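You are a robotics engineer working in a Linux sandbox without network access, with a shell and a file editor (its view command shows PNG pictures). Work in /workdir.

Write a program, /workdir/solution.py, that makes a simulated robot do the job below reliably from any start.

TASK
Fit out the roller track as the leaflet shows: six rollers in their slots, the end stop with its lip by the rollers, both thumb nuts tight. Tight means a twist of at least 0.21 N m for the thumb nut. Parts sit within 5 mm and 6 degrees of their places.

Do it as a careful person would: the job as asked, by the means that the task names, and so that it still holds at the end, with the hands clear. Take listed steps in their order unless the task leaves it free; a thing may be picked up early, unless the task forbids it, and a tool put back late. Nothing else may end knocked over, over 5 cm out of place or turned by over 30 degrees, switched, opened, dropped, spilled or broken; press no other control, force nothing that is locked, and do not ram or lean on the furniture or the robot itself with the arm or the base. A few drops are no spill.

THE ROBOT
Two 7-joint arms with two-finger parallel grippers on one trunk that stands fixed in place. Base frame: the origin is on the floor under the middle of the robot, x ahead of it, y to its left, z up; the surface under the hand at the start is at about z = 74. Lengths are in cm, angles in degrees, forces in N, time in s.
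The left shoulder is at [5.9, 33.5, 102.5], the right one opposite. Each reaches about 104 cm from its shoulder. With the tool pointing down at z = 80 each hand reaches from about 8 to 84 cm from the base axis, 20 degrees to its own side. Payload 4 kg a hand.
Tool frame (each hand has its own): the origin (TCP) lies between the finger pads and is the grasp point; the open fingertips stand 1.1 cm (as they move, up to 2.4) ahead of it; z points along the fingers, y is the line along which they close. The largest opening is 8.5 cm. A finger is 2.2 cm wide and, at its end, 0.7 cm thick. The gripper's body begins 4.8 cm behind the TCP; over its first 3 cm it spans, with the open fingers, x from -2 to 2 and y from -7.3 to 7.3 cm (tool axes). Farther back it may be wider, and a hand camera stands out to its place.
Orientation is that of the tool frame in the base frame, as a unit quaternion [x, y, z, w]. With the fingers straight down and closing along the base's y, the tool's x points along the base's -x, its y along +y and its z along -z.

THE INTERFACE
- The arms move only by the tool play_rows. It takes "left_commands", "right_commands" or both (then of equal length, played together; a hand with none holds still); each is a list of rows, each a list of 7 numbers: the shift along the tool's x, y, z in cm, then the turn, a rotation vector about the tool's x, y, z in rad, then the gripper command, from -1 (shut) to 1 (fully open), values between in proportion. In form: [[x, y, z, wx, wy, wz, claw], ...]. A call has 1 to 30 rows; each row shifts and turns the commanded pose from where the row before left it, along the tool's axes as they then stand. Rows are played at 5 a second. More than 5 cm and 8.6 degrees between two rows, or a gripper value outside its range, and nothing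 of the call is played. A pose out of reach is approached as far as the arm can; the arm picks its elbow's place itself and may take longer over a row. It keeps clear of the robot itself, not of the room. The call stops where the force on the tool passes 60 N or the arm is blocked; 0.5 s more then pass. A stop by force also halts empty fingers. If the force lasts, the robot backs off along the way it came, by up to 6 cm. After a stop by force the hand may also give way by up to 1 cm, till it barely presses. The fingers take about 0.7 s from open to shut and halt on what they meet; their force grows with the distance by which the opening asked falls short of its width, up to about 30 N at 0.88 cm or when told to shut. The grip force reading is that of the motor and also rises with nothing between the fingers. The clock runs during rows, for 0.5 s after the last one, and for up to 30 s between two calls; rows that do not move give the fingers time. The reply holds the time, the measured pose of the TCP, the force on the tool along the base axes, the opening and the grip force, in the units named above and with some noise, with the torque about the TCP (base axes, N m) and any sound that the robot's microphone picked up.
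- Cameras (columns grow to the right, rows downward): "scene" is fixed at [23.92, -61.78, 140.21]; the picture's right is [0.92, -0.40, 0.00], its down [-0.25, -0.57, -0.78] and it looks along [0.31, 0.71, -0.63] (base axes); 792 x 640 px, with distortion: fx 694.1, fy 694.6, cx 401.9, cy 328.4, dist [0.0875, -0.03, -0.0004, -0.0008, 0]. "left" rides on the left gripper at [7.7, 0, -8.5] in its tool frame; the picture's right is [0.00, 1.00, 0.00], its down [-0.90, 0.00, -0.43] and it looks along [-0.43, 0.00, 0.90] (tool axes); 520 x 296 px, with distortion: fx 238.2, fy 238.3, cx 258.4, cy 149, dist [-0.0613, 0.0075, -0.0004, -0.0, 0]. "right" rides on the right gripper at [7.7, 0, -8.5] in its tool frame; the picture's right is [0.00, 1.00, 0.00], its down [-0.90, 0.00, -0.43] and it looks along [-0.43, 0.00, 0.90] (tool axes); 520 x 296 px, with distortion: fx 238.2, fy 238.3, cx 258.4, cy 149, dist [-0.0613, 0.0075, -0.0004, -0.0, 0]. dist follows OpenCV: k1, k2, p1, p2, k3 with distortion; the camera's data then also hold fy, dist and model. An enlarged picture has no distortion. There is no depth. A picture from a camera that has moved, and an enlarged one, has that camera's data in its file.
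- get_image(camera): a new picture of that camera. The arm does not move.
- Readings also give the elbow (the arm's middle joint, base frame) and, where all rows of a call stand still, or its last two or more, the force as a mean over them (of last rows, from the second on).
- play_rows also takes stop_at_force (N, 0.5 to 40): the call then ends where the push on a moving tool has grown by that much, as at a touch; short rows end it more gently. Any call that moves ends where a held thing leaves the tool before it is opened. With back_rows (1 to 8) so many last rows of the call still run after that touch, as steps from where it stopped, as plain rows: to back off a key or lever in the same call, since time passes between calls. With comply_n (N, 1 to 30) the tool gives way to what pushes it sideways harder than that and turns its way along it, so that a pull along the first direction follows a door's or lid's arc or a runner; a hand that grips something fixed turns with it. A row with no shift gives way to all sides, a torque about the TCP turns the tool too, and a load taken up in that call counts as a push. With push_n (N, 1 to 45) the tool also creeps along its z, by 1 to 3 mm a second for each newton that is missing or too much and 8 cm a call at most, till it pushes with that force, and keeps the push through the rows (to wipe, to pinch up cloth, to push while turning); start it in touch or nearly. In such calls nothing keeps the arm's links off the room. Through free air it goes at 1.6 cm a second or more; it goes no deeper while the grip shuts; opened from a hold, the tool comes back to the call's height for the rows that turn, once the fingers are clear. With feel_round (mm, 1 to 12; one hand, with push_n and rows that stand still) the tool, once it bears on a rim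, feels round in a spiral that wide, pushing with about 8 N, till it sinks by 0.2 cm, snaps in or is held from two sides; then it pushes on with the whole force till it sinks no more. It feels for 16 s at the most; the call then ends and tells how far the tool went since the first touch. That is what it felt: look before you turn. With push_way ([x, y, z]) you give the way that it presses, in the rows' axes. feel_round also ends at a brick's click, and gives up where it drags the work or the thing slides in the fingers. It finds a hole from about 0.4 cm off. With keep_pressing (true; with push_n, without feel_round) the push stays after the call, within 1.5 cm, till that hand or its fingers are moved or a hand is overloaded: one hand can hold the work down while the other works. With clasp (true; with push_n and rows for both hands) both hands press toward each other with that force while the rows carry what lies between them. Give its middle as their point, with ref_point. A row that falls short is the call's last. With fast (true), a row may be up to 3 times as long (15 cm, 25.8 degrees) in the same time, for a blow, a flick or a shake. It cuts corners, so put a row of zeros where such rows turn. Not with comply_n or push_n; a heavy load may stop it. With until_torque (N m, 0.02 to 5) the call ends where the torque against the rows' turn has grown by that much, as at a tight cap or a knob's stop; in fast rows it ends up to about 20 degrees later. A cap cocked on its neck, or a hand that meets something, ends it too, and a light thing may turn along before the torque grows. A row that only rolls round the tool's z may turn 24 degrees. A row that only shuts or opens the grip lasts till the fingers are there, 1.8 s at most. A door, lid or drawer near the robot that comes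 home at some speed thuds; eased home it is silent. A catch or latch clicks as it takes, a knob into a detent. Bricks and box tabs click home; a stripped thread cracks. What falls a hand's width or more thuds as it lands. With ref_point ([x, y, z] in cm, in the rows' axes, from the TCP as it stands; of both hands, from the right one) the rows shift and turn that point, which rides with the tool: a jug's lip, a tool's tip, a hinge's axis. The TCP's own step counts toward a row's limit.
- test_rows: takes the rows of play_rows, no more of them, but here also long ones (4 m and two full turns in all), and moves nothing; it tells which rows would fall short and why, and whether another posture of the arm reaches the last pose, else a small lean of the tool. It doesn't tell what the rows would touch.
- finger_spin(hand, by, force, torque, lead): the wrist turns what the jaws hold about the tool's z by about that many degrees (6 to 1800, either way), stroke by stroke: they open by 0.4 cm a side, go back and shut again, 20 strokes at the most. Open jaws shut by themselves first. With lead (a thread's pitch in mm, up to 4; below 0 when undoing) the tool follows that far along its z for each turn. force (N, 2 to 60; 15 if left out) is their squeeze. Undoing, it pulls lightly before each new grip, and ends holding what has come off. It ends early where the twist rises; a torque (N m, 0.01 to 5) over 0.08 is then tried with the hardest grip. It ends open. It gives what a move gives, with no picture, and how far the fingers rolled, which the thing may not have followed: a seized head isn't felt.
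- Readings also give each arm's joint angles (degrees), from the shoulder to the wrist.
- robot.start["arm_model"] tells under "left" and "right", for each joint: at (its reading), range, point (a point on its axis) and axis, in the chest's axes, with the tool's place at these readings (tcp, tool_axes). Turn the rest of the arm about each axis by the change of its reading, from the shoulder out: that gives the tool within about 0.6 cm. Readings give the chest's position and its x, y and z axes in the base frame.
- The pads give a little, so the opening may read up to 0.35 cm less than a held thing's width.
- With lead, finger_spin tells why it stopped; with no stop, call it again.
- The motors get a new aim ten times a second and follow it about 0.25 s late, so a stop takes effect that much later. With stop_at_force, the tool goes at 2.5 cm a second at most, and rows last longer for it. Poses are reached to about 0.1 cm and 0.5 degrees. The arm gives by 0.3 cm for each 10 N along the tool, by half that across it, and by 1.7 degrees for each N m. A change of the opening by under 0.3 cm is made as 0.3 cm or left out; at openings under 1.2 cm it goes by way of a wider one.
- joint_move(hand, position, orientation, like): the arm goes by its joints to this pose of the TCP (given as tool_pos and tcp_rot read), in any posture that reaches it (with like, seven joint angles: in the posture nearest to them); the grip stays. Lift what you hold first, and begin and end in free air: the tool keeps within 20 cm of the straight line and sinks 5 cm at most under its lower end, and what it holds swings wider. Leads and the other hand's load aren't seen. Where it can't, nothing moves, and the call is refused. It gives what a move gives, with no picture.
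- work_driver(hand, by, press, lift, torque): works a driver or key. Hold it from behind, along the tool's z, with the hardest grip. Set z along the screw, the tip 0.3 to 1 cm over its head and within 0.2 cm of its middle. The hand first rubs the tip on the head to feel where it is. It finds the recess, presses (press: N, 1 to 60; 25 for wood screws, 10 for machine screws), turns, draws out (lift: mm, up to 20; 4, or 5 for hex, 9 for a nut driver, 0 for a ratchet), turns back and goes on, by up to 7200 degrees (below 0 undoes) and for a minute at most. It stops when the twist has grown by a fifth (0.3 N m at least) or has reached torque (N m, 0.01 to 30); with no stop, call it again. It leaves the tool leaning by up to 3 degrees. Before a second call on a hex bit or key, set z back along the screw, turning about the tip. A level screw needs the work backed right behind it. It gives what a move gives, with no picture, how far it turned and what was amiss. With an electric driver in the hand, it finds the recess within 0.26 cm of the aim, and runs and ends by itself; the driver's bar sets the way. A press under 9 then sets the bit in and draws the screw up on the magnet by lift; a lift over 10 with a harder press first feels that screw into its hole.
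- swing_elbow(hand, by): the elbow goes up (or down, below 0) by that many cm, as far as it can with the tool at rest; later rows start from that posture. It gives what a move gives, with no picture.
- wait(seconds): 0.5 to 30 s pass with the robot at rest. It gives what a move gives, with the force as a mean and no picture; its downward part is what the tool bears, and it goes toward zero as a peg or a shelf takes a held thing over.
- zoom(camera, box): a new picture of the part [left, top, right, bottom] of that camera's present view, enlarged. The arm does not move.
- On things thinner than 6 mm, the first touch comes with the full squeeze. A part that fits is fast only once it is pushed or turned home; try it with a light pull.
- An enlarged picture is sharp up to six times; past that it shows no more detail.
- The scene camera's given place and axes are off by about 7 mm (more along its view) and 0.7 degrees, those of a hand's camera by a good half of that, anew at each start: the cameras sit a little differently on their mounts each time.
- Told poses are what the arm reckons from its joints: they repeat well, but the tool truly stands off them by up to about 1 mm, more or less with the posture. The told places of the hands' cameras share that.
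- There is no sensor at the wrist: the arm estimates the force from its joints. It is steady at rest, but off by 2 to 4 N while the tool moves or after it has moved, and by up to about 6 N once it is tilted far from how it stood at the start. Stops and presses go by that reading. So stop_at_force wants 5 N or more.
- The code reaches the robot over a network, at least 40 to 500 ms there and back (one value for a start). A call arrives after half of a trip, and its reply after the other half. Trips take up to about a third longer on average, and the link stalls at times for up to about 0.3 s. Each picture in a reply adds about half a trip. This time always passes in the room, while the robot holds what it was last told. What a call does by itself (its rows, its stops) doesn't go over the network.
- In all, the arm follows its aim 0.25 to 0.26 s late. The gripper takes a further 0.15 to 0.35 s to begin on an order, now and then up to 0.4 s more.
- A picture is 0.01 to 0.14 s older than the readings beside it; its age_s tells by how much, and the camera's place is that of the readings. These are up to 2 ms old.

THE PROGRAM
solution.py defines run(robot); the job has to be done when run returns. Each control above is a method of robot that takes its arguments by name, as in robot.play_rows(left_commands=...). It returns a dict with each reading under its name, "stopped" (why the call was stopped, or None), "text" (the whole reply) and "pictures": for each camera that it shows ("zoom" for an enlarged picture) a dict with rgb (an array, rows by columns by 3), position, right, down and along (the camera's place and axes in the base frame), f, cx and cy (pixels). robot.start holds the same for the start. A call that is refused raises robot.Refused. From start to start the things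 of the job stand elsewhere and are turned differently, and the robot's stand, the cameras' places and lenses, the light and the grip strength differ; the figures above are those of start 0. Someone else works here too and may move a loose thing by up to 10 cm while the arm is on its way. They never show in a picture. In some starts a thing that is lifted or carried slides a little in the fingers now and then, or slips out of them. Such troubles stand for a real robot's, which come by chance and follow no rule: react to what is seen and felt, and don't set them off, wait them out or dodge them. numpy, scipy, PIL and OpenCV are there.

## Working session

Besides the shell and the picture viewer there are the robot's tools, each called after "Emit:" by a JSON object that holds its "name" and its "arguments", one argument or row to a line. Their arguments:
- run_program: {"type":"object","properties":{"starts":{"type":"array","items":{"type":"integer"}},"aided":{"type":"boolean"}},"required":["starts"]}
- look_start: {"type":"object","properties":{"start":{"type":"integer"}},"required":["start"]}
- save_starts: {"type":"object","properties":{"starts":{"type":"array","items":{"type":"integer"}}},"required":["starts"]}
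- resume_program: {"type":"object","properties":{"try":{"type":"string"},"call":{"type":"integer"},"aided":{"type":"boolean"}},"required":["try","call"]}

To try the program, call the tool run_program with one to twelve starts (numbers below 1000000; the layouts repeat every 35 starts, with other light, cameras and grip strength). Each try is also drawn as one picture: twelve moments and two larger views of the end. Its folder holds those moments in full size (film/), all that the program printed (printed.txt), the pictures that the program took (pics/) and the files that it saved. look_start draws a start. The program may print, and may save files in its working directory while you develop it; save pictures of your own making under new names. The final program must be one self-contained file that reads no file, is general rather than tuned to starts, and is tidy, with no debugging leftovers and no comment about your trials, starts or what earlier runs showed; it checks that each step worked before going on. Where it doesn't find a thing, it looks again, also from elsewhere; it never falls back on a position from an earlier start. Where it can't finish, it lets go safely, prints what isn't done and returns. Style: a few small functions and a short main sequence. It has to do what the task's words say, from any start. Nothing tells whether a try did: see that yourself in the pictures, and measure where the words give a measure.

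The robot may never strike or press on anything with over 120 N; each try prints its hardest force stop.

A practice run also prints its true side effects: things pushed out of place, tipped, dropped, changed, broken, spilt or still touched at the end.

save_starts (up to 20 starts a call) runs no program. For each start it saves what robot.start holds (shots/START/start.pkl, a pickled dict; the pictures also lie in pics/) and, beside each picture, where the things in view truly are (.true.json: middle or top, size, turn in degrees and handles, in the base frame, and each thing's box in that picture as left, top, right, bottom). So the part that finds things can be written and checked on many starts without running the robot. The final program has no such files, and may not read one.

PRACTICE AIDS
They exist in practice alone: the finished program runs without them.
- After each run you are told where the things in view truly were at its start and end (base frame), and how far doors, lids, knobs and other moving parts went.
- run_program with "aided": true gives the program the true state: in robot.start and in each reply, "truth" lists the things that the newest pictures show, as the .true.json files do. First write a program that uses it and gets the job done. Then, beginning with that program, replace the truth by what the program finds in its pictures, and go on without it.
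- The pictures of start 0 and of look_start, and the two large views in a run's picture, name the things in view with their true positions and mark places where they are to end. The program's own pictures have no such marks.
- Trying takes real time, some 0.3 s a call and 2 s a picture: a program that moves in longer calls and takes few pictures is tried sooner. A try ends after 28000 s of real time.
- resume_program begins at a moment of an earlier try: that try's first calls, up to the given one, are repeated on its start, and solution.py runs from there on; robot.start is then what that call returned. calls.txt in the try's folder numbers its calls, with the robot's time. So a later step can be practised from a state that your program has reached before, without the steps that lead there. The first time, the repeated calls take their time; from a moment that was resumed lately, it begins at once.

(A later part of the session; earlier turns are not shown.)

```bash
cd /workdir && cat src/e_job.py; cat dev/build.sh dev/tail.py dev/chaos.py dev/e_drop2.py dev/lg.sh
```

```text
# ---------------------------------------------------------------- the job

# at: the part's place in the track's frame; clear: from this far above, it touches nothing yet
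Place = namedtuple("Place", "name at clear")
STEPS = [Place(name, pose(0, y, AXLE_HEIGHT), 3.0)
         for name in ("steel", "rubber") for y, wanted in zip(SLOT_Y, LEAFLET) if wanted == name]
STEPS += [Place("stop", pose(z=RAIL_TOP), STUD_TOP - RAIL_TOP + 0.4)]
STEPS += [Place("nut", pose(x, 0, NUT_SET_ON), 1.1) for x in (STUD_X, -STUD_X)]
OUTLOOKS = [(-10, 6, 26, 15, 0), (0, 29, 24, 90, 0), (0, 5, 22, 90, 0), (3, 17, 24, 180, 25), (3, 4, 14.5, 180, 0)]
SLIPS = {"nut": moves(x=(-0.4, 0.4, 0.1), z=(0, 0.8, 0.1))}
SLIPS["steel"] = SLIPS["rubber"] = SLIPS["stop"] = moves(x=(-2, 2, 0.25), z=(0, 1.5, 0.25), pitch=(-30, 30, 3))
NEAR_MISSES = [0, 0, 0.2, -0.2, 0.1, -0.1, 0.35, -0.35]
CRUISE = TABLE + 14.5
UPRIGHT = 2.0
MOVES_A_PART = 20


class Part:
    def __init__(self, name, at):
        self.name, self.at = name, at


def shapes(parts):
    return [(KINDS[part.name].shape, part.at) for part in parts]


def sits_at(name, at, goal):
    miss = inv(goal) @ at
    high, tilt = (0.6, 0.07) if name in LEAFLET else (0.35, 0.045)
    return -0.9 < miss[2, 3] < high and norm(miss[:2, 3]) < 0.55 and (name == "nut" or abs(miss[2, 0]) < tilt)


class Job:
    def __init__(self, robot):
        self.robot, self.hands = robot, [Hand(robot, side) for side in ("left", "right")]
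        self.track, self.views, self.loose, self.fitted = None, [], [], []
        self.random, self.setbacks = np.random.default_rng(0), 0

    def go(self, hand, *goals, **options):
        if not hand.move(*map(hand.drawn_in, goals), **options):
            raise Setback("the hand was stopped on its way")

    def travel(self, hand, goal, via=()):
        """Go there over the work with the other hand at rest, and keep back from the leaflet while turning."""
        other = self.hands[hand.sense > 0]
        if apart(other.at, other.rest) > 3:
            self.go(other, *self.route(other.at, other.rest))
        self.go(hand, *self.route(hand.at, goal, via))

    def route(self, start, goal, via=()):
        ends = [raised(at, max(CRUISE - at[2, 3], 0)) for at in (start, goal)]
        limit = np.inf if self.track is None else self.track[0, 3] + 12.5
        middle = [ends[0], *(placed([x, y, ends[1][2, 3]], at[:3, :3]) for (x, y), at in zip(via, ends)), ends[1]]
        lift = raised(start, min(ends[0][2, 3] - start[2, 3], 3))
        return [lift, ends[0], *(pose(x=min(limit - at[0, 3], 0)) @ at for at in middle), ends[1], goal]

    def find_track(self):
        hand = self.hands[0]
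        for x, y in ((53, 8), (60, -5), (45, 25), (45, -10)):
            self.travel(hand, pose(x, y, 104) @ DOWN)
            if found := detect([hand.look()], "track", [0], (62, 5), (30, 55)):
                self.track = raised(found[0], TABLE - found[0][2, 3])
                return
        raise Setback("the track is not to be seen")

    def look_round(self, hand, shift):
        hand.grip(8.5)
        for x, y, z, yaw, lean in OUTLOOKS:
            outlook = pose(x + shift[0] - abs(shift[0]) / 2, 16 + (y + shift[1]) * hand.sense, z, yaw * hand.sense)
            self.travel(hand, self.track @ outlook @ DOWN @ pose(pitch=lean))
            yield hand.look()

    def survey(self):
        """Look over the table with both hands and find the parts that are not yet fitted."""
        shift = self.random.uniform(-1, 1, 2) * min(2 * self.setbacks, 6)
        left, right = (list(self.look_round(hand, shift)) for hand in self.hands)
        first = not self.views
        if first:
            calibrate(left, self.track)
            calibrate(right, self.track)
            self.track = fit(left + right, KINDS["track"], self.track, ON_TABLE, reach=1.0)[0]
        self.views, self.loose = [view.without(shapes(self.fitted)) for view in left + right], []
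        area = apply(self.track, [-4, 16, 0])[:2], (28, 56), self.edge()
        for name, count in Counter(place.name for place in STEPS[len(self.fitted):]).items():
            fallen = [] if first or name in LEAFLET else find_fallen(left + right, name, *area)
            fallen = [at for at in fallen if all(apart(at, part.at) > 1.5 for part in self.fitted if part.name == name)]
            for heights in (KINDS[name].heights[:1], KINDS[name].heights):
                found = detect(self.views, name, heights, *area, fallen)
                if len(found) >= count:
                    break
            self.loose += [Part(name, at) for at in found[:count]]

    def edge(self):
        """The x beyond which the leaflet may stand."""
        return self.track[0, 3] + 17

    def relief(self, but):
        return Relief(shapes(part for part in [Part("track", self.track), *self.fitted, *self.loose] if part is not but))

    def plan(self, part, goals, leans=LEANS):
        return best_plan(self.hands, part, goals, leans, self.relief(part), self.edge(),
                         lambda: self.random.uniform(0, min(self.setbacks, 3)))

    def is_bare(self, points):
        """Whether some view shows nothing but the table at these points."""
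        return any(sample(view.classes["plain"] * (1 - view.classes["dark"]) * view.free, view.project(points)[None]).mean() > 0.97
                   for view in self.views)

    def plan_aside(self, part):
        """A plan to a bare spot in front of the track that both hands reach."""
        corners, relief, spots = np.vstack(KINDS[part.name].shape), self.relief(part), []
        patch = box(*(np.arange(-half - 2.5, half + 2.6, 1.0) for half in corners.max(axis=0)[:2]), [0])
        for x, y in product((-14.5, -17.5, -20.5), range(-12, 36, 3)):
            spot = self.track @ pose(x, y, 0, 90)
            if (all(norm(hand.stretch(raised(spot, 6) @ DOWN)) < REACH - 1 for hand in self.hands)
                    and relief.under(apply(spot, patch))[:, 0].max() < TABLE + 0.1 and self.is_bare(apply(spot, patch))):
                spots.append(spot)
        spots.sort(key=lambda spot: apart(spot, self.track))
        for slant in HOLDS[part.name].slants:
            low, high = np.sort(apply(slant, corners), axis=0)[[0, -1]]
            rest = pose(*(low + high)[:2] / -2, -low[2]) @ slant
            goals = [spot @ pose(yaw=yaw) @ rest for spot in spots[:3] for yaw in {*HOLDS[part.name].turns, 180}]
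            if plan := self.plan(part, goals, LEANS + STEEP_LEANS):
                return plan
        return None

    def plan_fitting(self, place):
        """The easiest plan that fills the place; a nut is gripped as upright as can be."""
        goal, parts = self.track @ place.at, [part for part in self.loose if part.name == place.name]
        goals = [goal @ pose(yaw=turn) for turn in HOLDS[place.name].turns]
        parts = [part for part in parts if apart(part.at, goal) < 2.5] or parts
        for leans in ((0,), (3, -3), (6, -6), (9, -9), (12, -12)) if place.name == "nut" else (LEANS,):
            if plans := [plan for part in parts if (plan := self.plan(part, goals, leans))]:
                return min(plans, key=lambda plan: plan.cost)
        return None

    def must_go_aside(self, part, place, plan):
        """True of a part in the frame, and of a nut off the table, as there is no telling which way up it lies."""
        if place.name == "nut":
            return part.at[2, 2] > 0.9 and part.at[2, 3] > TABLE + 1 and not sits_at("nut", part.at, self.track @ place.at)
        return not (plan and part is plan.part) and (abs(apply(inv(self.track), part.at[:3, 3])[:2] - (0, 16)) < (8, 19)).all()

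    def next_move(self, place):
        """The plan to carry out next, and whether it ends at the place."""
        plan = self.plan_fitting(place)
        astray = [part for part in self.loose if self.must_go_aside(part, place, plan)]
        if plan and not astray:
            return plan, True
        for part in astray or sorted((part for part in self.loose if part.name == place.name), key=lambda part: -part.at[0, 3]):
            if plan := self.plan_aside(part):
                return plan, False
        raise Setback("no such part is in sight and within reach")

    def pick(self, plan):
        """Grip the part, checking on the way down that it is still there; False if it lies the other way up."""
        hand, part, hold, views = plan.hand, plan.part, HOLDS[plan.part.name], []
        hand.grip(hold.opening)
        self.travel(hand, part.at @ plan.take @ pose(z=-8))
        for back in (1.5, 0):
            views.append(hand.look())
            at, share = measure(views[-1], part.name, part.at)
            if share < 0.45 or apart(at, part.at) > 1.5 or not resembles(views[0], part.name, at):
                raise Setback("the part is not where it was")
            part.at = locate(views, part.name, at)
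            if len(views) > 1 and right_way_up(part.name, part.at)[2, 2] * part.at[2, 2] < 0:
                part.at = right_way_up(part.name, part.at)
                return False
            hand.move(part.at @ plan.take @ pose(z=-back), step=0.7, stop_at_force=10)
            if apart(hand.at, part.at @ plan.take @ pose(z=-back)) > 0.5:
                raise Setback("the fingers met something")
        hand.grip(0)
        hand.took_at = hand.at
        if abs(hand.gap - hold.width) > 0.25:
            raise Setback("the grip missed the part")
        return True

    def sight(self, plan, last=None):
        """From one view: the part's pose in the tool's frame, and the goal's pose as the track shows there."""
        hand, name, kind, hold = plan.hand, plan.part.name, KINDS[plan.part.name], HOLDS[plan.part.name]
        if abs(hand.gap - hold.width) > 0.25:
            raise Setback("the part has slipped out")
        view, meant, pads = hand.look(), hand.at @ inv(plan.give), plan.give @ pose(z=tip_ahead(hold.width) - hold.depth)
        starts = [meant, meant if last is None else hand.at @ last, align(view, kind, meant, pads @ SLIPS[name] @ inv(pads))]
        fits = [fit([view], kind, start, [0.15, 0.02, 0.06, 0.1, 0.6 * (name != "nut"), 0.3], pads, 0.3) for start in starts]
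        at, share = fits[np.argmax([share + favour for (_, share), favour in zip(fits, (0.1, 0.05, 0))])]
        if share < 0.3:
            raise Setback("the part sits askew in the fingers")
        view = view.without([(kind.shape, at), *shapes(self.fitted)])
        near = pose(*apply(inv(self.track), at[:3, 3]))
        track = fit([view], KINDS["track"], self.track, [0.1, 0.1, 0, 0, 0, 0.1], near, 0.3)[0]
        return inv(hand.at) @ at, track @ inv(self.track) @ plan.goal

    def detour(self, plan):
        """Points that lead a nut round the rollers, as it could fall between them."""
        x, y, _ = apply(inv(self.track), plan.part.at[:3, 3])
        if plan.part.name != "nut" or not self.fitted or y < 0:
            return []
        return apply(self.track, [(np.copysign(12, x), y, 0), (np.copysign(12, x), -1.5, 0)])[:, :2]

    def set_down(self, plan, place):
        """Carry the part to its goal and lower it, until it is seen to sit there."""
        hand, above, clear = plan.hand, plan.goal @ plan.give, place.clear if place else 1.0
        self.travel(hand, raised(above, max(CRUISE - above[2, 3], clear + 2)), self.detour(plan))
        held, goal = self.sight(plan)
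        for offset in NEAR_MISSES:
            self.go(hand, raised(goal @ inv(held), clear + 1), raised(goal @ inv(held), clear), step=1.0)
            held, goal = self.sight(plan, held)
            seat = goal @ pose(x=offset) @ inv(held)
            hand.settle(raised(seat, clear))
            hand.move(raised(seat, -0.3), step=0.3, stop_at_force=7)
            if place and place.name not in LEAFLET and hand.at[2, 3] > seat[2, 3] + 0.3:
                hand.feel_in()
            held, goal = self.sight(plan, held)
            plan.part.at = hand.at @ held
            if sits_at(plan.part.name, plan.part.at, goal):
                return
            hand.move(raised(hand.at, seat[2, 3] + clear + 1 - hand.at[2, 3]), step=0.5)
        raise Setback("the part does not go in")

    def tighten(self, plan):
        """Spin the nut down its stud until it takes the torque, and snug it up. A leaning hand makes short strokes."""
        hand, start, turns = plan.hand, plan.hand.at, 0.0
        seated = raised(plan.goal, NUT_TIGHT - NUT_SET_ON)
        stroke, back = (720, 0) if leaning(start) < UPRIGHT else (90, -45)
        for _ in range(4320 // stroke + 2):
            rolled, tight = hand.spin(stroke, 0.25)
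            if hand.gap < HOLDS["nut"].width:
                raise Setback("the fingers have lost the nut")
            if tight and rolled < 20:
                hand.spin(60, 0.4)
                hand.spin(30, 0.4)
                return seated
            turns += rolled / 360
            hand.move(raised(start, max(-THREAD * turns, seated[2, 3] - plan.part.at[2, 3])) @ pose(yaw=back))
        raise Setback("the nut does not come tight")

    def release(self, hand, part, goal):
        """Let go, rise, and see that the part has stayed."""
        hand.grip(max(HOLDS[part.name].width + 0.7, hand.gap))
        self.go(hand, hand.at @ pose(z=-3), raised(hand.at @ pose(z=-3), 5), step=1.5)
        if goal[2, 2] < 0.99:
            self.loose = []  # set down aslant, it tips over and is looked for anew
            return
        view = hand.look()
        part.at, share = measure(view, part.name, goal)
        if share < 0.4 or not (resembles(view, part.name, part.at) and sits_at(part.name, locate([view], part.name, part.at), goal)):
            raise Setback("the part has not stayed where it was put")

    def let_go(self):
        """After a setback: put back what a hand still holds, open it and rise."""
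        for hand in self.hands:
            if hand.claw == -1:
                if hand.gap > 0.2 and apart(hand.at, hand.took_at) > 0.5:
                    self.travel(hand, raised(hand.took_at, 7))
                    hand.move(hand.took_at, step=0.4, stop_at_force=12)
                hand.grip(hand.gap + 1.2)
            if hand.at[2, 3] < CRUISE - 1:
                self.go(hand, raised(hand.at, CRUISE - hand.at[2, 3]), step=1.5)

    def bring(self, place):
        """Make the next move toward filling this place; True once it is filled."""
        plan, final = self.next_move(place)
        if not self.pick(plan):
            return False
        if not (final and sits_at(place.name, plan.part.at, plan.goal)):
            self.set_down(plan, place if final else None)
            if place.name == "nut" and leaning(plan.hand.at) > UPRIGHT:
                final = False  # it is gripped anew for turning, as upright as the arm allows
        goal = self.tighten(plan) if final and place.name == "nut" else plan.goal
        self.release(plan.hand, plan.part, goal)
        if final:
            self.loose.remove(plan.part)
            self.fitted.append(plan.part)
        return final

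    def fit_part(self, place):
        """Fill this place; after a setback look again and try anew."""
        self.setbacks = 0
        for _ in range(MOVES_A_PART):
            try:
                if not self.loose:
                    self.let_go()
                    self.survey()
                if self.bring(place):
                    return
            except (Setback, self.robot.Refused) as why:
                print(f"{place.name}: {why}")
                self.setbacks, self.loose = self.setbacks + 1, []
        raise Setback("no try worked")


def run(robot):
    job = Job(robot)
    try:
        job.find_track()
        for place in STEPS:
            job.fit_part(place)
    except (Setback, robot.Refused) as why:
        print(f"Not done ({why}):", ", ".join(place.name for place in STEPS[len(job.fitted):]))
    with suppress(Setback, robot.Refused):
        job.let_go()
        job.travel(job.hands[0], job.hands[0].rest)
#!/bin/bash
# build.sh [extra files]: all of src + extra -> solution.py   (dev/tail.py = logging)
cd /workdir; cat src/[a-e]_*.py "$@" > solution.py; python3 -m py_compile solution.py

# ---- development logging
import pickle as _pk, time as _tm, traceback as _tb, sys as _sys
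_NAMES={'steel roller':'steel','rubber roller':'rubber','end stop':'stop','thumb nut':'nut'}
def ypr(T): return np.r_[T[:3, 3], Rotation.from_matrix(T[:3, :3]).as_euler('ZYX', degrees=True)]
class _Log:
    def __init__(s, robot):
        s.r, s.start, s.Refused, s.calls, s.n = robot, robot.start, robot.Refused, [], 0
        s.truth = robot.start.get('truth'); s.state = robot.start
        s.f = open('log.txt', 'w'); s.pics = []
    def say(s, *a):
        with np.printoptions(precision=2, suppress=True, linewidth=250): print(f'[{s.n}]', *a, file=s.f, flush=True)
    def err(s, name, at):
        c = [t for t in s.truth or [] if _NAMES.get(t['name']) == name]
        if not c: return ''
        mid = apply(at, [0, 0, 2.5 if name == 'stop' else 0])
        t = min(c, key=lambda t: norm(mid - t['centre']))
        dy = (ypr(at)[3] - t['yaw'] - 90 + 90) % 180 - 90 if name != 'nut' else 0
        return f"ERR {np.round(mid - t['centre'], 2)} {dy:.1f} true {t['centre']} tilt {t['tilt']}"
    def __getattr__(s, name):
        def call(**kw):
            s.n += 1
            r = getattr(s.r, name)(**kw)
            if 'clock' in r:
                s.state = r
                side = kw.get('hand') or ('left' if 'left_commands' in kw else 'right')
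                at = placed(r[side+'_tool_pos'], Rotation.from_quat(r[side+'_tcp_rot']).as_matrix())
                extra = {k: v for k, v in r.items() if not k.startswith(('left', 'right', 'chest', 'text', 'clock', 'truth', 'pictures')) and v}
                s.say('  >', name[:6], side[0], len(kw.get(side+'_commands', [])), {k: v for k, v in kw.items() if 'commands' not in k and k != 'hand'} or '', f"t={r['clock']}", unpack(at), 'gap', r[side+'_finger_gap'], 'F', r[side+'_force'], 'Tz', r[side+'_ft_torque'][2], 'q7', r[side+'_joint angles'][6], extra or '')
            if r.get('pictures'):
                s.truth = r.get('truth')
                s.pics.append(dict(n=s.n, camera=kw.get('camera'), picture=list(r['pictures'].values())[0], truth=s.truth, state={k: v for k, v in s.state.items() if k not in ('pictures', 'truth', 'text', 'arm_model')}))
            return r
        return call
def _wrap(owner, name, after):
    old = getattr(owner, name)
    def new(*a, **k):
        try: r = old(*a, **k)
        except Setback as why:
            if name != 'go': LOG.say('SETBACK in', name, why)
            raise
        after(r, *a, **k); return r
    setattr(owner, name, new)
_jobs = []; _depth = [0]; _fits = []
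_wrap(Job, '__init__', lambda r, j, robot: _jobs.append(j))
_wrap(Job, 'survey', lambda r, j: (LOG.say('survey track', ypr(j.track), 'mounts', *[ypr(h.mount)[:4] for h in j.hands], 'cpu', round(_tm.process_time())), LOG.say('   loose', *[f'{p.name} {ypr(p.at)[:5].round(1)}' for p in j.loose])))
_wrap(Job, 'next_move', lambda r, j, place: LOG.say('PLAN', r[0].part.name, r[0].hand.side, 'final' if r[1] else 'aside', f'cost {r[0].cost:.1f} take', unpack(r[0].part.at @ r[0].take).round(0), 'give', unpack(r[0].goal @ r[0].give).round(0)))
_wrap(Job, 'sight', lambda r, j, plan, held=None: LOG.say('sight', plan.part.name, 'slip', ypr(r[0] @ plan.give), 'goal', ypr(r[1])[:4] - ypr(plan.goal)[:4], 'miss', ypr(inv(r[1]) @ plan.hand.at @ r[0])[[0,1,2,4]], 'sh', np.array(_fits[-4:]), LOG.err(plan.part.name, plan.hand.at @ r[0])))
for _n in ('set_down', 'tighten', 'let_go', 'travel'): _wrap(Job, _n, lambda *a, **k: None)
_wrap(Job, 'pick', lambda r, j, plan: LOG.say('gripping', plan.part.name, 'gap', plan.hand.gap, LOG.err(plan.part.name, plan.part.at)))
_wrap(Job, 'release', lambda r, j, hand, part, goal: LOG.say('released', part.name, 'off', ypr(inv(goal) @ part.at), LOG.err(part.name, part.at)))
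_LIMIT = globals().get("_LIMIT", 2000)
_bring = Job.bring
def _limited(j, place):
    if j.setbacks >= 4 or LOG.n > 260 + _LIMIT: raise RuntimeError('too many setbacks')
    return _bring(j, place)
Job.bring = _limited
_fit, _measure, _detect = fit, measure, detect
def fit(*a, **k):
    r = _fit(*a, **k); _fits.append(r[1]); return r
def detect(*a, **k):
    _depth[0] += 1
    try: return _detect(*a, **k)
    finally: _depth[0] -= 1
def measure(views, name, at, *a, **k):
    r = _measure(views, name, at, *a, **k)
    if not _depth[0]: LOG.say('measure', name, ypr(r[0]), f'sh {r[1]:.2f}', np.array(_fits[-2:]), LOG.err(name, r[0]))
    return r
_run = run
def run(robot):
    global LOG
    LOG = _Log(robot)
    try:
        _run(LOG)
    except Exception:
        LOG.say(_tb.format_exc()); print(_tb.format_exc()[-600:])
    finally:
        LOG.say('END cpu', round(_tm.process_time()))
        for p in LOG.pics:
            p['picture'] = dict(p['picture']); p['picture']['rgb'] = cv2.imencode('.png', p['picture']['rgb'])[1]
        j = _jobs[0]
        _pk.dump(dict(pics=LOG.pics, hands={h.side: (h.mount, h.white, j.track) for h in j.hands}), open('log.pkl', 'wb'))

# ---- dev: deliberate drops in the carry (own gripper opens), to study landings and the recovery
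DROPS = dict(stop=0, nut=0)
_rng = np.random.default_rng(int(__import__('time').time() * 1000) % 100000)
_armed = [None]
_play0 = Hand.play
def _play(hand, rows, **options):
    if _armed[0] and hand.claw == -1 and len(rows) >= 8 and not options:
        name, _armed[0] = _armed[0], None
        k = int(_rng.integers(2, min(len(rows) - 3, 14)))
        wide = (HOLDS[name].width + 1.2) / 4.25 - 1
        _play0(hand, rows[:k] + [r[:6] + [wide] for r in rows[k:k + 4]])
        reply = dict(_play0(hand, [[0] * 6 + [-1]] * 3)); reply['stopped'] = 'dropped'
        LOG.say('DROP', name, 'row', k, 'of', len(rows), 'hand', apply(inv(_jobs[0].track), hand.at[:3, 3]))
        return reply
    return _play0(hand, rows, **options)
Hand.play = _play
_set_down0 = Job.set_down
def _set_down(job, plan, place):
    if DROPS.get(plan.part.name, 0) > 0 and place:
        DROPS[plan.part.name] -= 1; _armed[0] = plan.part.name
    try: return _set_down0(job, plan, place)
    finally: _armed[0] = None
Job.set_down = _set_down
def truths(job, name, since):
    found = {}
    for p in LOG.pics:
        for t in p['truth'] or []:
            if p['n'] > since and _NAMES.get(t['name']) == name: found[tuple(np.round(t['centre']))] = t
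    return list(found.values())
DROPS.update(stop=1, nut=1)
_LIMIT = 500
#!/bin/bash
# lg.sh run [from [to]] : compact log without moves ; MOV=1 shows moves
f=$(ls -d /workdir/runs/$1*/log.txt | head -1)
awk -v a=${2:-0} -v b=${3:-99999} -v m=${MOV:-0} '{n=substr($1,2)+0} n>=a && n<=b && (m || $2!=">" || /stopped|finger/)' $f | sed -E "s/ +/ /g; s/\[ /[/g; s/ \]/]/g; s/stopped in row/row/; s/the force on the tool changed by as much as/F/; s/'stop_at_force'/saf/; s/-0\. /0 /g; s/([ [-])0\./\1./g" | cut -c1-${W:-210}
```

```bash
cd /workdir && cat dev/e5.py; cat dev/t64.py; cat dev/sub.py; cat dev/cs.py; cat dev/t61.py; cat dev/t33.py; cat dev/resume.py; ls runs | tail -30
```

```text
def run(robot):
    job = Job(robot)
    for hand in job.hands:
        s = hand.side
        print(s, 'start', robot.start[s + '_joint angles'])
        job.go(hand, *job.route(hand.at, hand.rest))
        r = hand.play([[0] * 6 + [1]])
        q = r[s + '_joint angles']; print('  rest', q, r[s + '_elbow'], r['clock'])
        if q[1] < 0 or abs(q[2]) > 100 or q[2] > 20:
            try:
                r = hand.read(robot.joint_move(hand=s, position=r[s + '_tool_pos'], orientation=r[s + '_tcp_rot'], like=[-45, 15, -40, 100, 10, 65, 100]))
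                print('  after', r[s + '_joint angles'], r[s + '_elbow'], r[s + '_tool_pos'], r['clock'], r['stopped'])
            except robot.Refused as e: print('  refused', e)
import pickle,numpy as np,glob
np.set_printoptions(suppress=True,linewidth=200,precision=1)
Q=[];P=[]
for f in sorted(glob.glob('/workdir/shots/*/start.pkl')):
    d=pickle.load(open(f,'rb'))
    for h in('left','right'):
        q=np.array(d[h+'_joint angles'])
        if q[1]<3 or q[5]<40 or abs(q[4])>60 or q[6]<100 or abs(q[0])>70: print(f.split('/')[3],h,q,d[h+'_tool_pos'],d[h+'_elbow'])
        else: Q.append(q);P.append(np.r_[np.abs(d[h+'_tool_pos']),d['chest position'],d[h+'_tcp_rot']])
print(len(Q),np.min(Q,0),np.max(Q,0));print(np.min(P,0),np.max(P,0))
def sub(p,*pairs):
    s=open('/workdir/'+p).read()
    for a,b in pairs:
        assert a in s,a
        s=s.replace(a,b)
    open('/workdir/'+p,'w').write(s)
def between(p,a,b,new):
    s=open('/workdir/'+p).read();i=s.index(a);j=s.index(b,i) if b else len(s)
    open('/workdir/'+p,'w').write(s[:i]+new+s[j:])
exec(open('/workdir/dev/lib.py').read())
def view_of(d,p,H):
    c=p['camera'];pic=dict(p['picture']);pic['rgb']=cv2.imdecode(pic['rgb'],1);st=p['state']
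    if c not in H:
        H[c]=h=FH(None);h.mount,h.white,h.track=d['hands'][c];h.side=c
    h=H[c];h.at=placed(st[c+'_tool_pos'],Rotation.from_quat(st[c+'_tcp_rot']).as_matrix());h.gap=st[c+'_finger_gap']
    v=View(h,pic).without([(finger_shape(h.gap),h.at)]);v.truth=p['truth'];v.n=p['n'];v.gap=h.gap
    return v
def cases(starts,want=lambda s,n,name:True):
    for s in starts:
        run=f'/workdir/runs/024_start{s}'; d=pickle.load(open(run+'/log.pkl','rb'))
        for line in open(run+'/log.txt'):
            if 'LANDED' in line:
                n=int(line[1:line.index(']')]); name=line.split()[2]
                if not want(s,n,name): continue
                H={}; views=[view_of(d,p,H) for p in [p for p in d['pics'] if p['n']<=n][-10:]]
                ts={}
                for v in views:
                    for t in v.truth or []:
                        if NAMES.get(t['name'])==name: ts[tuple(np.round(t['centre']))]=t
                yield s,n,name,views,list(ts.values())
# offline: re-survey + next_move on the 024 landings
exec(open('/workdir/dev/cs.py').read())
class R: start=pickle.load(open('/workdir/shots/0/start.pkl','rb')); Refused=Exception
CASES={'70':[(202,6),(386,7)],'71':[(219,6),(326,7)],'72':[(349,6)],'73':[(266,7)],'74':[(174,6),(216,7),(324,7)],'75':[(264,7)],'76':[(199,7),(239,7)],'77':[(244,6)],'78':[(200,7)],'79':[(200,6),(342,7)]}
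_tf=None
def tumbled_fits(views,name,near):
    r=list(_tf(views,name,near))
    if max(x[1] for x in r)>.45: print('        ',name,apply(inv(j.track),near).round(0),len(views),np.array([x[1] for x in r]))
    return r
for s,n,name,views,ts in cases(sys.argv[1:] or CASES,lambda s,n,name:n in dict(CASES[s])):
        nf=dict(CASES[s])[n]
        j=Job(R); j.track=views[0].hand.track; j.views=[None]
        j.fitted=[Part(p.name, raised(j.track @ p.at, -.7 * (p.name == 'nut'))) for p in STEPS[:nf]]
        it=iter([views[:5],views[5:]]); j.look_round=lambda h,sh: next(it)
        print(s,n,name,'true',*[f"{apply(inv(j.track),t['centre']).round(1)} t{t['tilt']}" for t in ts])
        t=time.time(); j.survey(); t1=time.time()-t
        for p in j.loose: print('    ',p.name,ypr(inv(j.track)@p.at).round(1),'mid',apply(inv(j.track)@p.at,[0,0,2.5*(p.name=='stop')]).round(1))
        t=time.time()
        try:
            plan,final=j.next_move(STEPS[nf])
            print('     PLAN',plan.part.name,apply(inv(j.track),plan.part.at[:3,3]).round(0),plan.hand.side,'final' if final else 'aside',f'cost {plan.cost:.1f} take',unpack(plan.part.at@plan.take).round(0),'give',unpack(plan.goal@plan.give).round(0),'goal',ypr(inv(j.track)@plan.goal).round(0),f'{t1:.0f}s {time.time()-t:.0f}s',flush=True)
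        except Setback as e: print('     NOPLAN',e,flush=True)
# full pictures with true outlines
exec(open('/workdir/dev/lib.py').read())
ims=[]
for a in sys.argv[1:]:
    run,ns=a.split(':');V=load(run)
    for n in map(int,ns.split(',')):
        v=V[min(V,key=lambda k:abs(k-n))]
        im=draw(v,[(KINDS[k],at,(0,255,0)) for k,at in true_parts(v) if apart(at,v.tool)<11],1.5,170)
        cv2.putText(im,f'{run[-2:]} {v.n}',(5,20),0,.7,(0,255,255),2);ims.append(im)
grid(ims,2)
"""resume.py RUN NFITTED [extra.py]: solution.py that goes on with a job calibrated as in RUN"""
import sys,pickle,glob,subprocess
d=pickle.load(open(glob.glob(f'/workdir/runs/{sys.argv[1]}*/log.pkl')[0],'rb'))['hands']
code=f'''
_H={ {k:[x.tolist() for x in v] for k,v in d.items()} }
_init0 = Job.__init__
def _init(j, robot):
    _init0(j, robot)
    for h in j.hands:
        h.mount, h.white, j.track = (np.array(x) for x in _H[h.side]); h.white = h.white.astype(np.float32)
        h.claw = -1.0 if robot.start[h.side + '_finger_force'] > 10 else min(h.gap / 4.25 - 1, 1.0); h.took_at = h.at
    j.views = [None]
    j.fitted = [Part(p.name, raised(j.track @ p.at, -.7 * (p.name == 'nut'))) for p in STEPS[:{sys.argv[2]}]]
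Job.__init__ = _init
def run(robot):
    job = Job(robot)
    try:
        for place in STEPS[len(job.fitted):][:COUNT]: job.fit_part(place)
    except Setback as why: print('Not done', why)
COUNT = 9
'''
open('/workdir/dev/_r.py','w').write(code)
subprocess.run(['/workdir/dev/build.sh','dev/_r.py',*sys.argv[3:],'dev/tail.py'])
024_start70
024_start71
024_start72
024_start73
024_start74
024_start75
024_start76
024_start77
024_start78
024_start79
025_start76
026_start76
027_start76
028_start71
029_start74
030_start74
031_start70
032_start200
032_start201
032_start202
032_start203
032_start204
032_start205
032_start206
032_start207
037_start18
037_start202
037_start24
037_start403
037_start406
```

```bash
cd /workdir && grep -n "DROP\|SETBACK" runs/032_start200/log.txt runs/032_start203/log.txt runs/032_start206/log.txt runs/032_start201/log.txt runs/032_start205/log.txt | cut -c1-200
```

```text
runs/032_start200/log.txt:165:[153] DROP stop row 13 of 17 hand [-0.28  1.99 14.48]
runs/032_start200/log.txt:166:[153] SETBACK in travel the hand was stopped on its way
runs/032_start200/log.txt:167:[153] SETBACK in set_down the hand was stopped on its way
runs/032_start200/log.txt:256:[249] DROP nut row 11 of 25 hand [ 9.59 -1.82 14.52]
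runs/032_start200/log.txt:257:[249] SETBACK in travel the hand was stopped on its way
runs/032_start200/log.txt:258:[249] SETBACK in set_down the hand was stopped on its way
runs/032_start200/log.txt:321:[313] SETBACK in next_move no such part is in sight and within reach
runs/032_start200/log.txt:338:[337] SETBACK in next_move no such part is in sight and within reach
runs/032_start200/log.txt:355:[361] SETBACK in next_move no such part is in sight and within reach
runs/032_start200/log.txt:372:[385] SETBACK in next_move no such part is in sight and within reach
runs/032_start203/log.txt:188:[173] DROP stop row 13 of 21 hand [ 0.53  3.8  14.42]
runs/032_start203/log.txt:189:[173] SETBACK in travel the hand was stopped on its way
runs/032_start203/log.txt:190:[173] SETBACK in set_down the hand was stopped on its way
runs/032_start203/log.txt:241:[226] DROP nut row 6 of 14 hand [ 3.93 -0.51 14.47]
runs/032_start203/log.txt:242:[226] SETBACK in travel the hand was stopped on its way
runs/032_start203/log.txt:243:[226] SETBACK in set_down the hand was stopped on its way
runs/032_start203/log.txt:267:[256] SETBACK in pick the part is not where it was
runs/032_start203/log.txt:375:[369] SETBACK in pick the fingers met something
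runs/032_start203/log.txt:399:[399] SETBACK in pick the fingers met something
runs/032_start203/log.txt:423:[429] SETBACK in pick the fingers met something
runs/032_start203/log.txt:447:[459] SETBACK in pick the fingers met something
runs/032_start206/log.txt:45:[49] SETBACK in pick the part is not where it was
runs/032_start206/log.txt:206:[197] DROP stop row 2 of 22 hand [10.72 20.22 14.5 ]
runs/032_start206/log.txt:207:[197] SETBACK in travel the hand was stopped on its way
runs/032_start206/log.txt:208:[197] SETBACK in set_down the hand was stopped on its way
runs/032_start206/log.txt:260:[251] DROP nut row 9 of 14 hand [ 7.58  0.05 14.56]
runs/032_start206/log.txt:261:[251] SETBACK in travel the hand was stopped on its way
runs/032_start206/log.txt:262:[251] SETBACK in set_down the hand was stopped on its way
runs/032_start206/log.txt:284:[279] SETBACK in pick the part is not where it was
runs/032_start206/log.txt:305:[306] SETBACK in pick the part is not where it was
runs/032_start206/log.txt:356:[360] SETBACK in pick the part is not where it was
runs/032_start201/log.txt:25:[32] SETBACK in pick the part is not where it was
runs/032_start201/log.txt:212:[203] DROP stop row 10 of 20 hand [ 2.84  7.74 14.43]
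runs/032_start201/log.txt:213:[203] SETBACK in travel the hand was stopped on its way
runs/032_start201/log.txt:214:[203] SETBACK in set_down the hand was stopped on its way
runs/032_start201/log.txt:266:[257] DROP nut row 9 of 14 hand [ 7.58 -0.15 14.53]
runs/032_start201/log.txt:267:[257] SETBACK in travel the hand was stopped on its way
runs/032_start201/log.txt:268:[257] SETBACK in set_down the hand was stopped on its way
runs/032_start205/log.txt:183:[169] SETBACK in pick the part is not where it was
runs/032_start205/log.txt:201:[194] SETBACK in next_move no such part is in sight and within reach
runs/032_start205/log.txt:225:[224] SETBACK in pick the part is not where it was
runs/032_start205/log.txt:243:[249] SETBACK in next_move no such part is in sight and within reach
```

```bash
cd /workdir && W=260 dev/lg.sh 032_start200 245 320; echo ----; W=260 dev/lg.sh 032_start203 222 402
```

```text
[245] measure nut [74.98 -18.33 74.77 . . .] sh .98 [.98 .98] ERR [.08 -.03 -.03] .0 true [74.9, -18.3, 74.8] tilt 0
[247] gripping nut gap 2.92 ERR [.05 .01 .03] .0 true [74.9, -18.3, 74.8] tilt 0
[249] DROP nut row 11 of 25 hand [9.59 -1.82 14.52]
[249] SETBACK in travel the hand was stopped on its way
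[249] SETBACK in set_down the hand was stopped on its way
[274] survey track [60.03 -13.78 74. .04 . .] mounts [-.1 .08 .59 .06] [-.11 .1 .14 .1] cpu 145
[274] loose nut [72.2 -5.3 74.9 . .] nut [56.2 -12.2 74.8 . .]
[274] PLAN nut right final cost 16.2 take [72. -5. 77. -135. 2. -2.] give [68. -14. 83. -180. . -3.]
[277] measure nut [72.27 -5.28 74.93 . . .] sh 1.00 [1. 1.] ERR [.07 .02 .13] .0 true [72.2, -5.3, 74.8] tilt 0
[279] measure nut [72.28 -5.24 74.9 . . .] sh .91 [.91 .91] ERR [.08 .06 .1] .0 true [72.2, -5.3, 74.8] tilt 0
[281] gripping nut gap 2.92 ERR [.03 .01 -.] .0 true [72.2, -5.3, 74.8] tilt 0
[283] sight nut slip [-.06 0 .04 .01 . -.] goal [.04 .02 . -.03] miss [.07 .08 5.37 -.25] sh [1. 1. 1. .8] ERR [0 .06 -.03] .0 true [67.6, -13.9, 86.3] tilt 1
[285] sight nut slip [-.05 0 .03 .01 . -.] goal [0 .04 . .] miss [-.04 -.04 1.11 .09] sh [.91 .91 .91 .92] ERR [-.03 .01 .01] .0 true [67.7, -13.7, 82.0] tilt 0
[290] > play_r r 6 {saf: 7} t=653.8 [67.58 -13.73 83.19 -180. -.11 -3.21] gap 2.92 F [-.7, -.6, .7] Tz .07 q7 -44.1 {'stopped': "row 6 (right hand): F was asked; the commanded pose now lies on the row's line, as far along as the tool got", 'stopped in row 6 (r
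[291] sight nut slip [-.03 0 0 0 . .] goal [.01 .05 . -.01] miss [-.03 0 .12 .21] sh [.71 .71 .71 .94] ERR [.06 .07 .12] .0 true [67.6, -13.8, 80.9] tilt 0
[294] measure nut [67.6 -13.7 80.9 -179.96 . .] sh 1.00 [1. 1.] ERR [. .1 .] .0 true [67.6, -13.8, 80.9] tilt 0
[294] released nut off [.02 -.07 . 0 . .] ERR [. .1 .] .0 true [67.6, -13.8, 80.9] tilt 0
[294] PLAN nut right final cost 13.4 take [68. -14. 83. -165. 0 .] give [68. -14. 83. -135. 0 .]
[297] measure nut [67.62 -13.73 80.9 -179.96 . .] sh .98 [.98 .98] ERR [.02 .07 .] .0 true [67.6, -13.8, 80.9] tilt 0
[299] measure nut [67.59 -13.74 80.92 -179.96 . .] sh .96 [.96 .96] ERR [-.01 .06 .02] .0 true [67.6, -13.8, 80.9] tilt 0
[301] gripping nut gap 3.0 ERR [.03 .07 .08] .0 true [67.6, -13.8, 80.9] tilt 0
[302] > finger r 0 {'by': 720, 'force': 15, 'torque': .25, 'lead': 1.25} t=728.5 [67.57 -13.74 82.86 -165.41 -.04 -.58] gap 4.48 F [.7, .4, -.5] Tz -.04 q7 -10.9 {'fingers rolled': 720.0, 'strokes': 6}
[304] > finger r 0 {'by': 720, 'force': 15, 'torque': .25, 'lead': 1.25} t=790.8 [67.65 -13.75 82.64 -165.3 1. -.56] gap 4.48 F [-.9, -.8, .8] Tz -.01 q7 -5.8 {'fingers rolled': 720.0, 'strokes': 6}
[306] > finger r 0 {'by': 720, 'force': 15, 'torque': .25, 'lead': 1.25} t=853.5 [67.59 -13.75 82.37 -164.94 .05 -.34] gap 4.43 F [-.8, -1.5, -.2] Tz -.04 q7 -4.4 {'fingers rolled': 720.0, 'strokes': 6}
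[308] > finger r 0 {'by': 720, 'force': 15, 'torque': .25, 'lead': 1.25} t=867.4 [67.74 -13.74 82.38 175.64 .11 -.23] gap 4.4 F [-1.5, -.3, .3] Tz -.08 q7 -21.6 {'stopped': 'the twist at the wrist rose to the torque asked for', 'fingers rolled': 18.0, 'strokes
[309] > finger r 0 {'by': 60, 'force': 15, 'torque': .4, 'lead': 1.25} t=879.5 [67.72 -13.74 82.38 172.89 -.01 -.11] gap 4.4 F [-1.5, -.6, .9] Tz -.13 q7 -24.1 {'stopped': 'the twist at the wrist rose to the torque asked for', 'fingers rolled': 1.0, 'strokes':
[310] > finger r 0 {'by': 30, 'force': 15, 'torque': .4, 'lead': 1.25} t=891.5 [67.7 -13.74 82.38 170.24 -.12 -.1] gap 4.43 F [-1.8, -.5, .9] Tz -.1 q7 -26.5 {'stopped': 'the twist at the wrist rose to the torque asked for', 'fingers rolled': 1.0, 'strokes': 2
[313] measure nut [67.63 -13.73 80.2 -134.96 . .] sh .98 [.98 .98] ERR [.03 .07 .] .0 true [67.6, -13.8, 80.2] tilt 0
[313] released nut off [-.04 -.03 . . . .] ERR [.03 .07 .] .0 true [67.6, -13.8, 80.2] tilt 0
[313] SETBACK in next_move no such part is in sight and within reach
----
[222] measure nut [50.44 -16.82 74.83 . . .] sh .87 [.87 .87] ERR [-.06 -.02 .03] .0 true [50.5, -16.8, 74.8] tilt 0
[224] gripping nut gap 3.0 ERR [-.09 -.02 -.] .0 true [50.5, -16.8, 74.8] tilt 0
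[226] DROP nut row 6 of 14 hand [3.93 -.51 14.47]
[226] SETBACK in travel the hand was stopped on its way
[226] SETBACK in set_down the hand was stopped on its way
[251] survey track [64.99 -13.78 74. -.07 . .] mounts [-.39 -.08 0 -.35] [.14 -.4 -.03 -.] cpu 118
[251] loose nut [81.8 -.5 74.8 . .] nut [56.4 -37.9 74.8 . .]
[251] PLAN nut right aside cost 15.6 take [81. -1. 77. -165. 6. -23.] give [50. -17. 77. -165. 6. -23.]
[254] measure nut [81.73 -.44 74.82 . . .] sh 1.00 [1. 1.] ERR [.03 -.04 .02] .0 true [81.7, -.4, 74.8] tilt 0
[256] measure nut [81.72 -.44 74.96 . . .] sh .00 [. .] ERR [3.02 5.26 .16] .0 true [78.7, -5.7, 74.8] tilt 0
[256] SETBACK in pick the part is not where it was
[281] survey track [64.99 -13.78 74. -.07 . .] mounts [-.39 -.08 0 -.35] [.14 -.4 -.03 -.] cpu 122
[281] loose nut [78.7 -5.8 74.8 . .] nut [56.4 -37.8 74.8 . .]
[281] PLAN nut right final cost 16.5 take [78. -6. 77. 180. 0 -12.] give [72. -14. 83. 180. 0 -12.]
[284] measure nut [78.71 -5.74 74.82 . . .] sh .96 [.96 .96] ERR [.01 -.04 .02] .0 true [78.7, -5.7, 74.8] tilt 0
[286] measure nut [78.78 -5.72 75.05 . . .] sh .87 [.87 .87] ERR [.08 -.02 .25] .0 true [78.7, -5.7, 74.8] tilt 0
[288] gripping nut gap 2.88 ERR [.04 -.02 .15] .0 true [78.7, -5.7, 74.8] tilt 0
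[290] sight nut slip [-.04 0 .05 0 . .] goal [.03 .02 . .03] miss [.06 .05 5.24 -.07] sh [1. 1. 1. .94] ERR [.05 -.02 .04] .0 true [72.5, -13.8, 86.1] tilt 1
[292] sight nut slip [-.04 -.01 .05 . 0 .] goal [0 0 . .06] miss [.01 -.05 1.15 .05] sh [1. 1. 1. .96] ERR [-.03 -.04 .05] .0 true [72.6, -13.7, 82.0] tilt 0
[298] sight nut slip [.03 . -.01 . . -.] goal [.03 -.01 . -.] miss [-.06 -.01 .2 .05] sh [.74 .74 .74 .95] ERR [.08 .01 .2] .0 true [72.6, -13.8, 80.9] tilt 0
[301] measure nut [72.56 -13.73 80.9 179.93 . .] sh 1.00 [1. 1.] ERR [-.04 .07 .] .0 true [72.6, -13.8, 80.9] tilt 0
[301] released nut off [.03 -.05 . 0 . .] ERR [-.04 .07 .] .0 true [72.6, -13.8, 80.9] tilt 0
[301] PLAN nut right final cost 14.5 take [73. -14. 83. -165. 0 .] give [73. -14. 83. -120. 0 .]
[304] measure nut [72.61 -13.76 80.91 179.93 . .] sh 1.00 [1. 1.] ERR [.01 .04 .01] .0 true [72.6, -13.8, 80.9] tilt 0
[306] measure nut [72.58 -13.79 80.95 179.93 . .] sh .93 [.93 .93] ERR [-.02 .01 .05] .0 true [72.6, -13.8, 80.9] tilt 0
[308] gripping nut gap 3.0 ERR [.05 .03 .13] .0 true [72.6, -13.8, 80.9] tilt 0
[309] > finger r 0 {'by': 720, 'force': 15, 'torque': .25, 'lead': 1.25} t=728.9 [72.59 -13.81 83.19 -165.41 -.34 -.04] gap 4.48 F [.7, -.1, -1.1] Tz -.07 q7 -5.8 {'fingers rolled': 720.0, 'strokes': 6}
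[311] > finger r 0 {'by': 720, 'force': 15, 'torque': .25, 'lead': 1.25} t=791.1 [72.63 -13.81 82.78 -165.64 .44 -.75] gap 4.48 F [.3, -.6, -1.2] Tz .05 q7 -3.4 {'fingers rolled': 720.0, 'strokes': 6}
[313] > finger r 0 {'by': 720, 'force': 15, 'torque': .25, 'lead': 1.25} t=853.4 [72.54 -13.8 82.55 -165.3 -.31 -.27] gap 4.48 F [.6, -.4, -.8] Tz .06 q7 -2.3 {'fingers rolled': 720.0, 'strokes': 6}
[315] > finger r 0 {'by': 720, 'force': 15, 'torque': .25, 'lead': 1.25} t=868.2 [72.7 -13.81 82.46 168.18 .02 .23] gap 4.52 F [.1, .1, -.6] Tz .04 q7 -27.2 {'stopped': 'the twist at the wrist rose to the torque asked for', 'fingers rolled': 11.0, 'strokes': 2
[316] > finger r 0 {'by': 60, 'force': 15, 'torque': .4, 'lead': 1.25} t=881.0 [72.69 -13.84 82.47 152.82 .19 .31] gap 4.4 F [.3, -1.4, -.3] Tz .18 q7 -41.7 {'stopped': 'the twist at the wrist rose to the torque asked for', 'fingers rolled': 2.0, 'strokes': 2}
[317] > finger r 0 {'by': 30, 'force': 15, 'torque': .4, 'lead': 1.25} t=893.4 [72.69 -13.85 82.48 148.57 .2 .3] gap 4.44 F [.4, -1.4, .2] Tz -.07 q7 -45.7 {'stopped': 'the twist at the wrist rose to the torque asked for', 'fingers rolled': 1.0, 'strokes': 2}
[320] measure nut [72.59 -13.79 80.2 -120.07 . .] sh .98 [.98 .98] ERR [-.01 .01 -.] .0 true [72.6, -13.8, 80.2] tilt 0
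[320] released nut off [0 . 0 0 . .] ERR [-.01 .01 -.] .0 true [72.6, -13.8, 80.2] tilt 0
[320] PLAN nut right aside cost 15.0 take [56. -38. 77. 45. 28. -28.] give [49. -14. 77. 180. 0 -40.]
[323] measure nut [56.33 -37.94 74.79 . . 180.] sh .89 [.89 .89] ERR [-.07 -.14 -.01] .0 true [56.4, -37.8, 74.8] tilt 180
[325] measure nut [56.39 -37.81 74.75 . . 180.] sh .86 [.86 .86] ERR [-.01 -.01 -.05] .0 true [56.4, -37.8, 74.8] tilt 180
[327] gripping nut gap 2.93 ERR [-.06 -.09 -.01] .0 true [56.4, -37.8, 74.8] tilt 180
[329] sight nut slip [.06 -.01 .02 -.02 . .] goal [0 -.12 . -.03] miss [-11.71 .12 -1.91 .01] sh [.87 .87 .78 .74] ERR [-.02 -.06 .13] .0 true [50.6, -13.7, 87.3] tilt 100
[331] sight nut slip [.05 0 .01 -.01 . .] goal [.02 -.07 . -.01] miss [-.86 -.03 -.2 .01] sh [.87 .85 .87 .81] ERR [-.01 -.05 .06] .0 true [50.4, -13.8, 76.4] tilt 100
[336] > play_r r 6 {saf: 7} t=932.6 [48.52 -13.83 76.79 179.76 .03 -40.35] gap 2.93 F [-.4, -1.3, 2.7] Tz .34 q7 102.5 {'stopped': "row 6 (right hand): F was asked; the commanded pose now lies on the row's line, as far along as the tool got", 'stopped in row 6
[337] sight nut slip [.03 0 .01 -.01 . .] goal [-.04 -.05 . -.01] miss [-.1 -.02 0 -.35] sh [.89 .86 .85 .85] ERR [-.1 -.03 .07] .0 true [50.5, -13.8, 75.6] tilt 100
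[339] released nut off [-.09 -.07 -.04 .2 -.35 .06] ERR [-.1 -.03 .07] .0 true [50.5, -13.8, 75.6] tilt 100
[364] survey track [64.99 -13.78 74. -.07 . .] mounts [-.39 -.08 0 -.35] [.14 -.4 -.03 -.] cpu 130
[364] loose nut [50.2 -13.7 75.6 90.9 .]
[364] PLAN nut right aside cost 19.0 take [51. -13. 78. -3. -14. 32.] give [49. -19. 77. -30. -19. -33.]
[368] measure nut [50.22 -13.78 75.41 90.92 . 90.] sh .85 [.83 .85] ERR [.02 -.08 -.09] .0 true [50.2, -13.7, 75.5] tilt 90
[369] > play_r r 11 {saf: 10} t=1013.5 [52.82 -12.59 79.58 -3.71 -13.54 31.04] gap 4.52 F [.9, -.2, -1.0] Tz -.12 q7 151.8 {'stopped': "row 11 (right hand): F was asked; the commanded pose now lies on the row's line, as far along as the tool got", 'stopped in 
[369] SETBACK in pick the fingers met something
[394] survey track [64.99 -13.78 74. -.07 . .] mounts [-.39 -.08 0 -.35] [.14 -.4 -.03 -.] cpu 134
[394] loose nut [50.2 -13.7 75.6 90.5 .]
[394] PLAN nut right aside cost 19.3 take [51. -13. 78. -4. -14. 32.] give [50. -21. 77. 75. 37. -10.]
[398] measure nut [50.21 -13.74 75.5 90.54 . 90.] sh .83 [.83 .83] ERR [.01 -.04 .] .0 true [50.2, -13.7, 75.5] tilt 90
[399] > play_r r 12 {saf: 10} t=1088.5 [52.85 -12.67 79.54 -4.31 -13.27 30.63] gap 4.52 F [.6, -.5, -1.3] Tz -.08 q7 154.1 {'stopped': "row 12 (right hand): F was asked; the commanded pose now lies on the row's line, as far along as the tool got", 'stopped in 
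[399] SETBACK in pick the fingers met something
```

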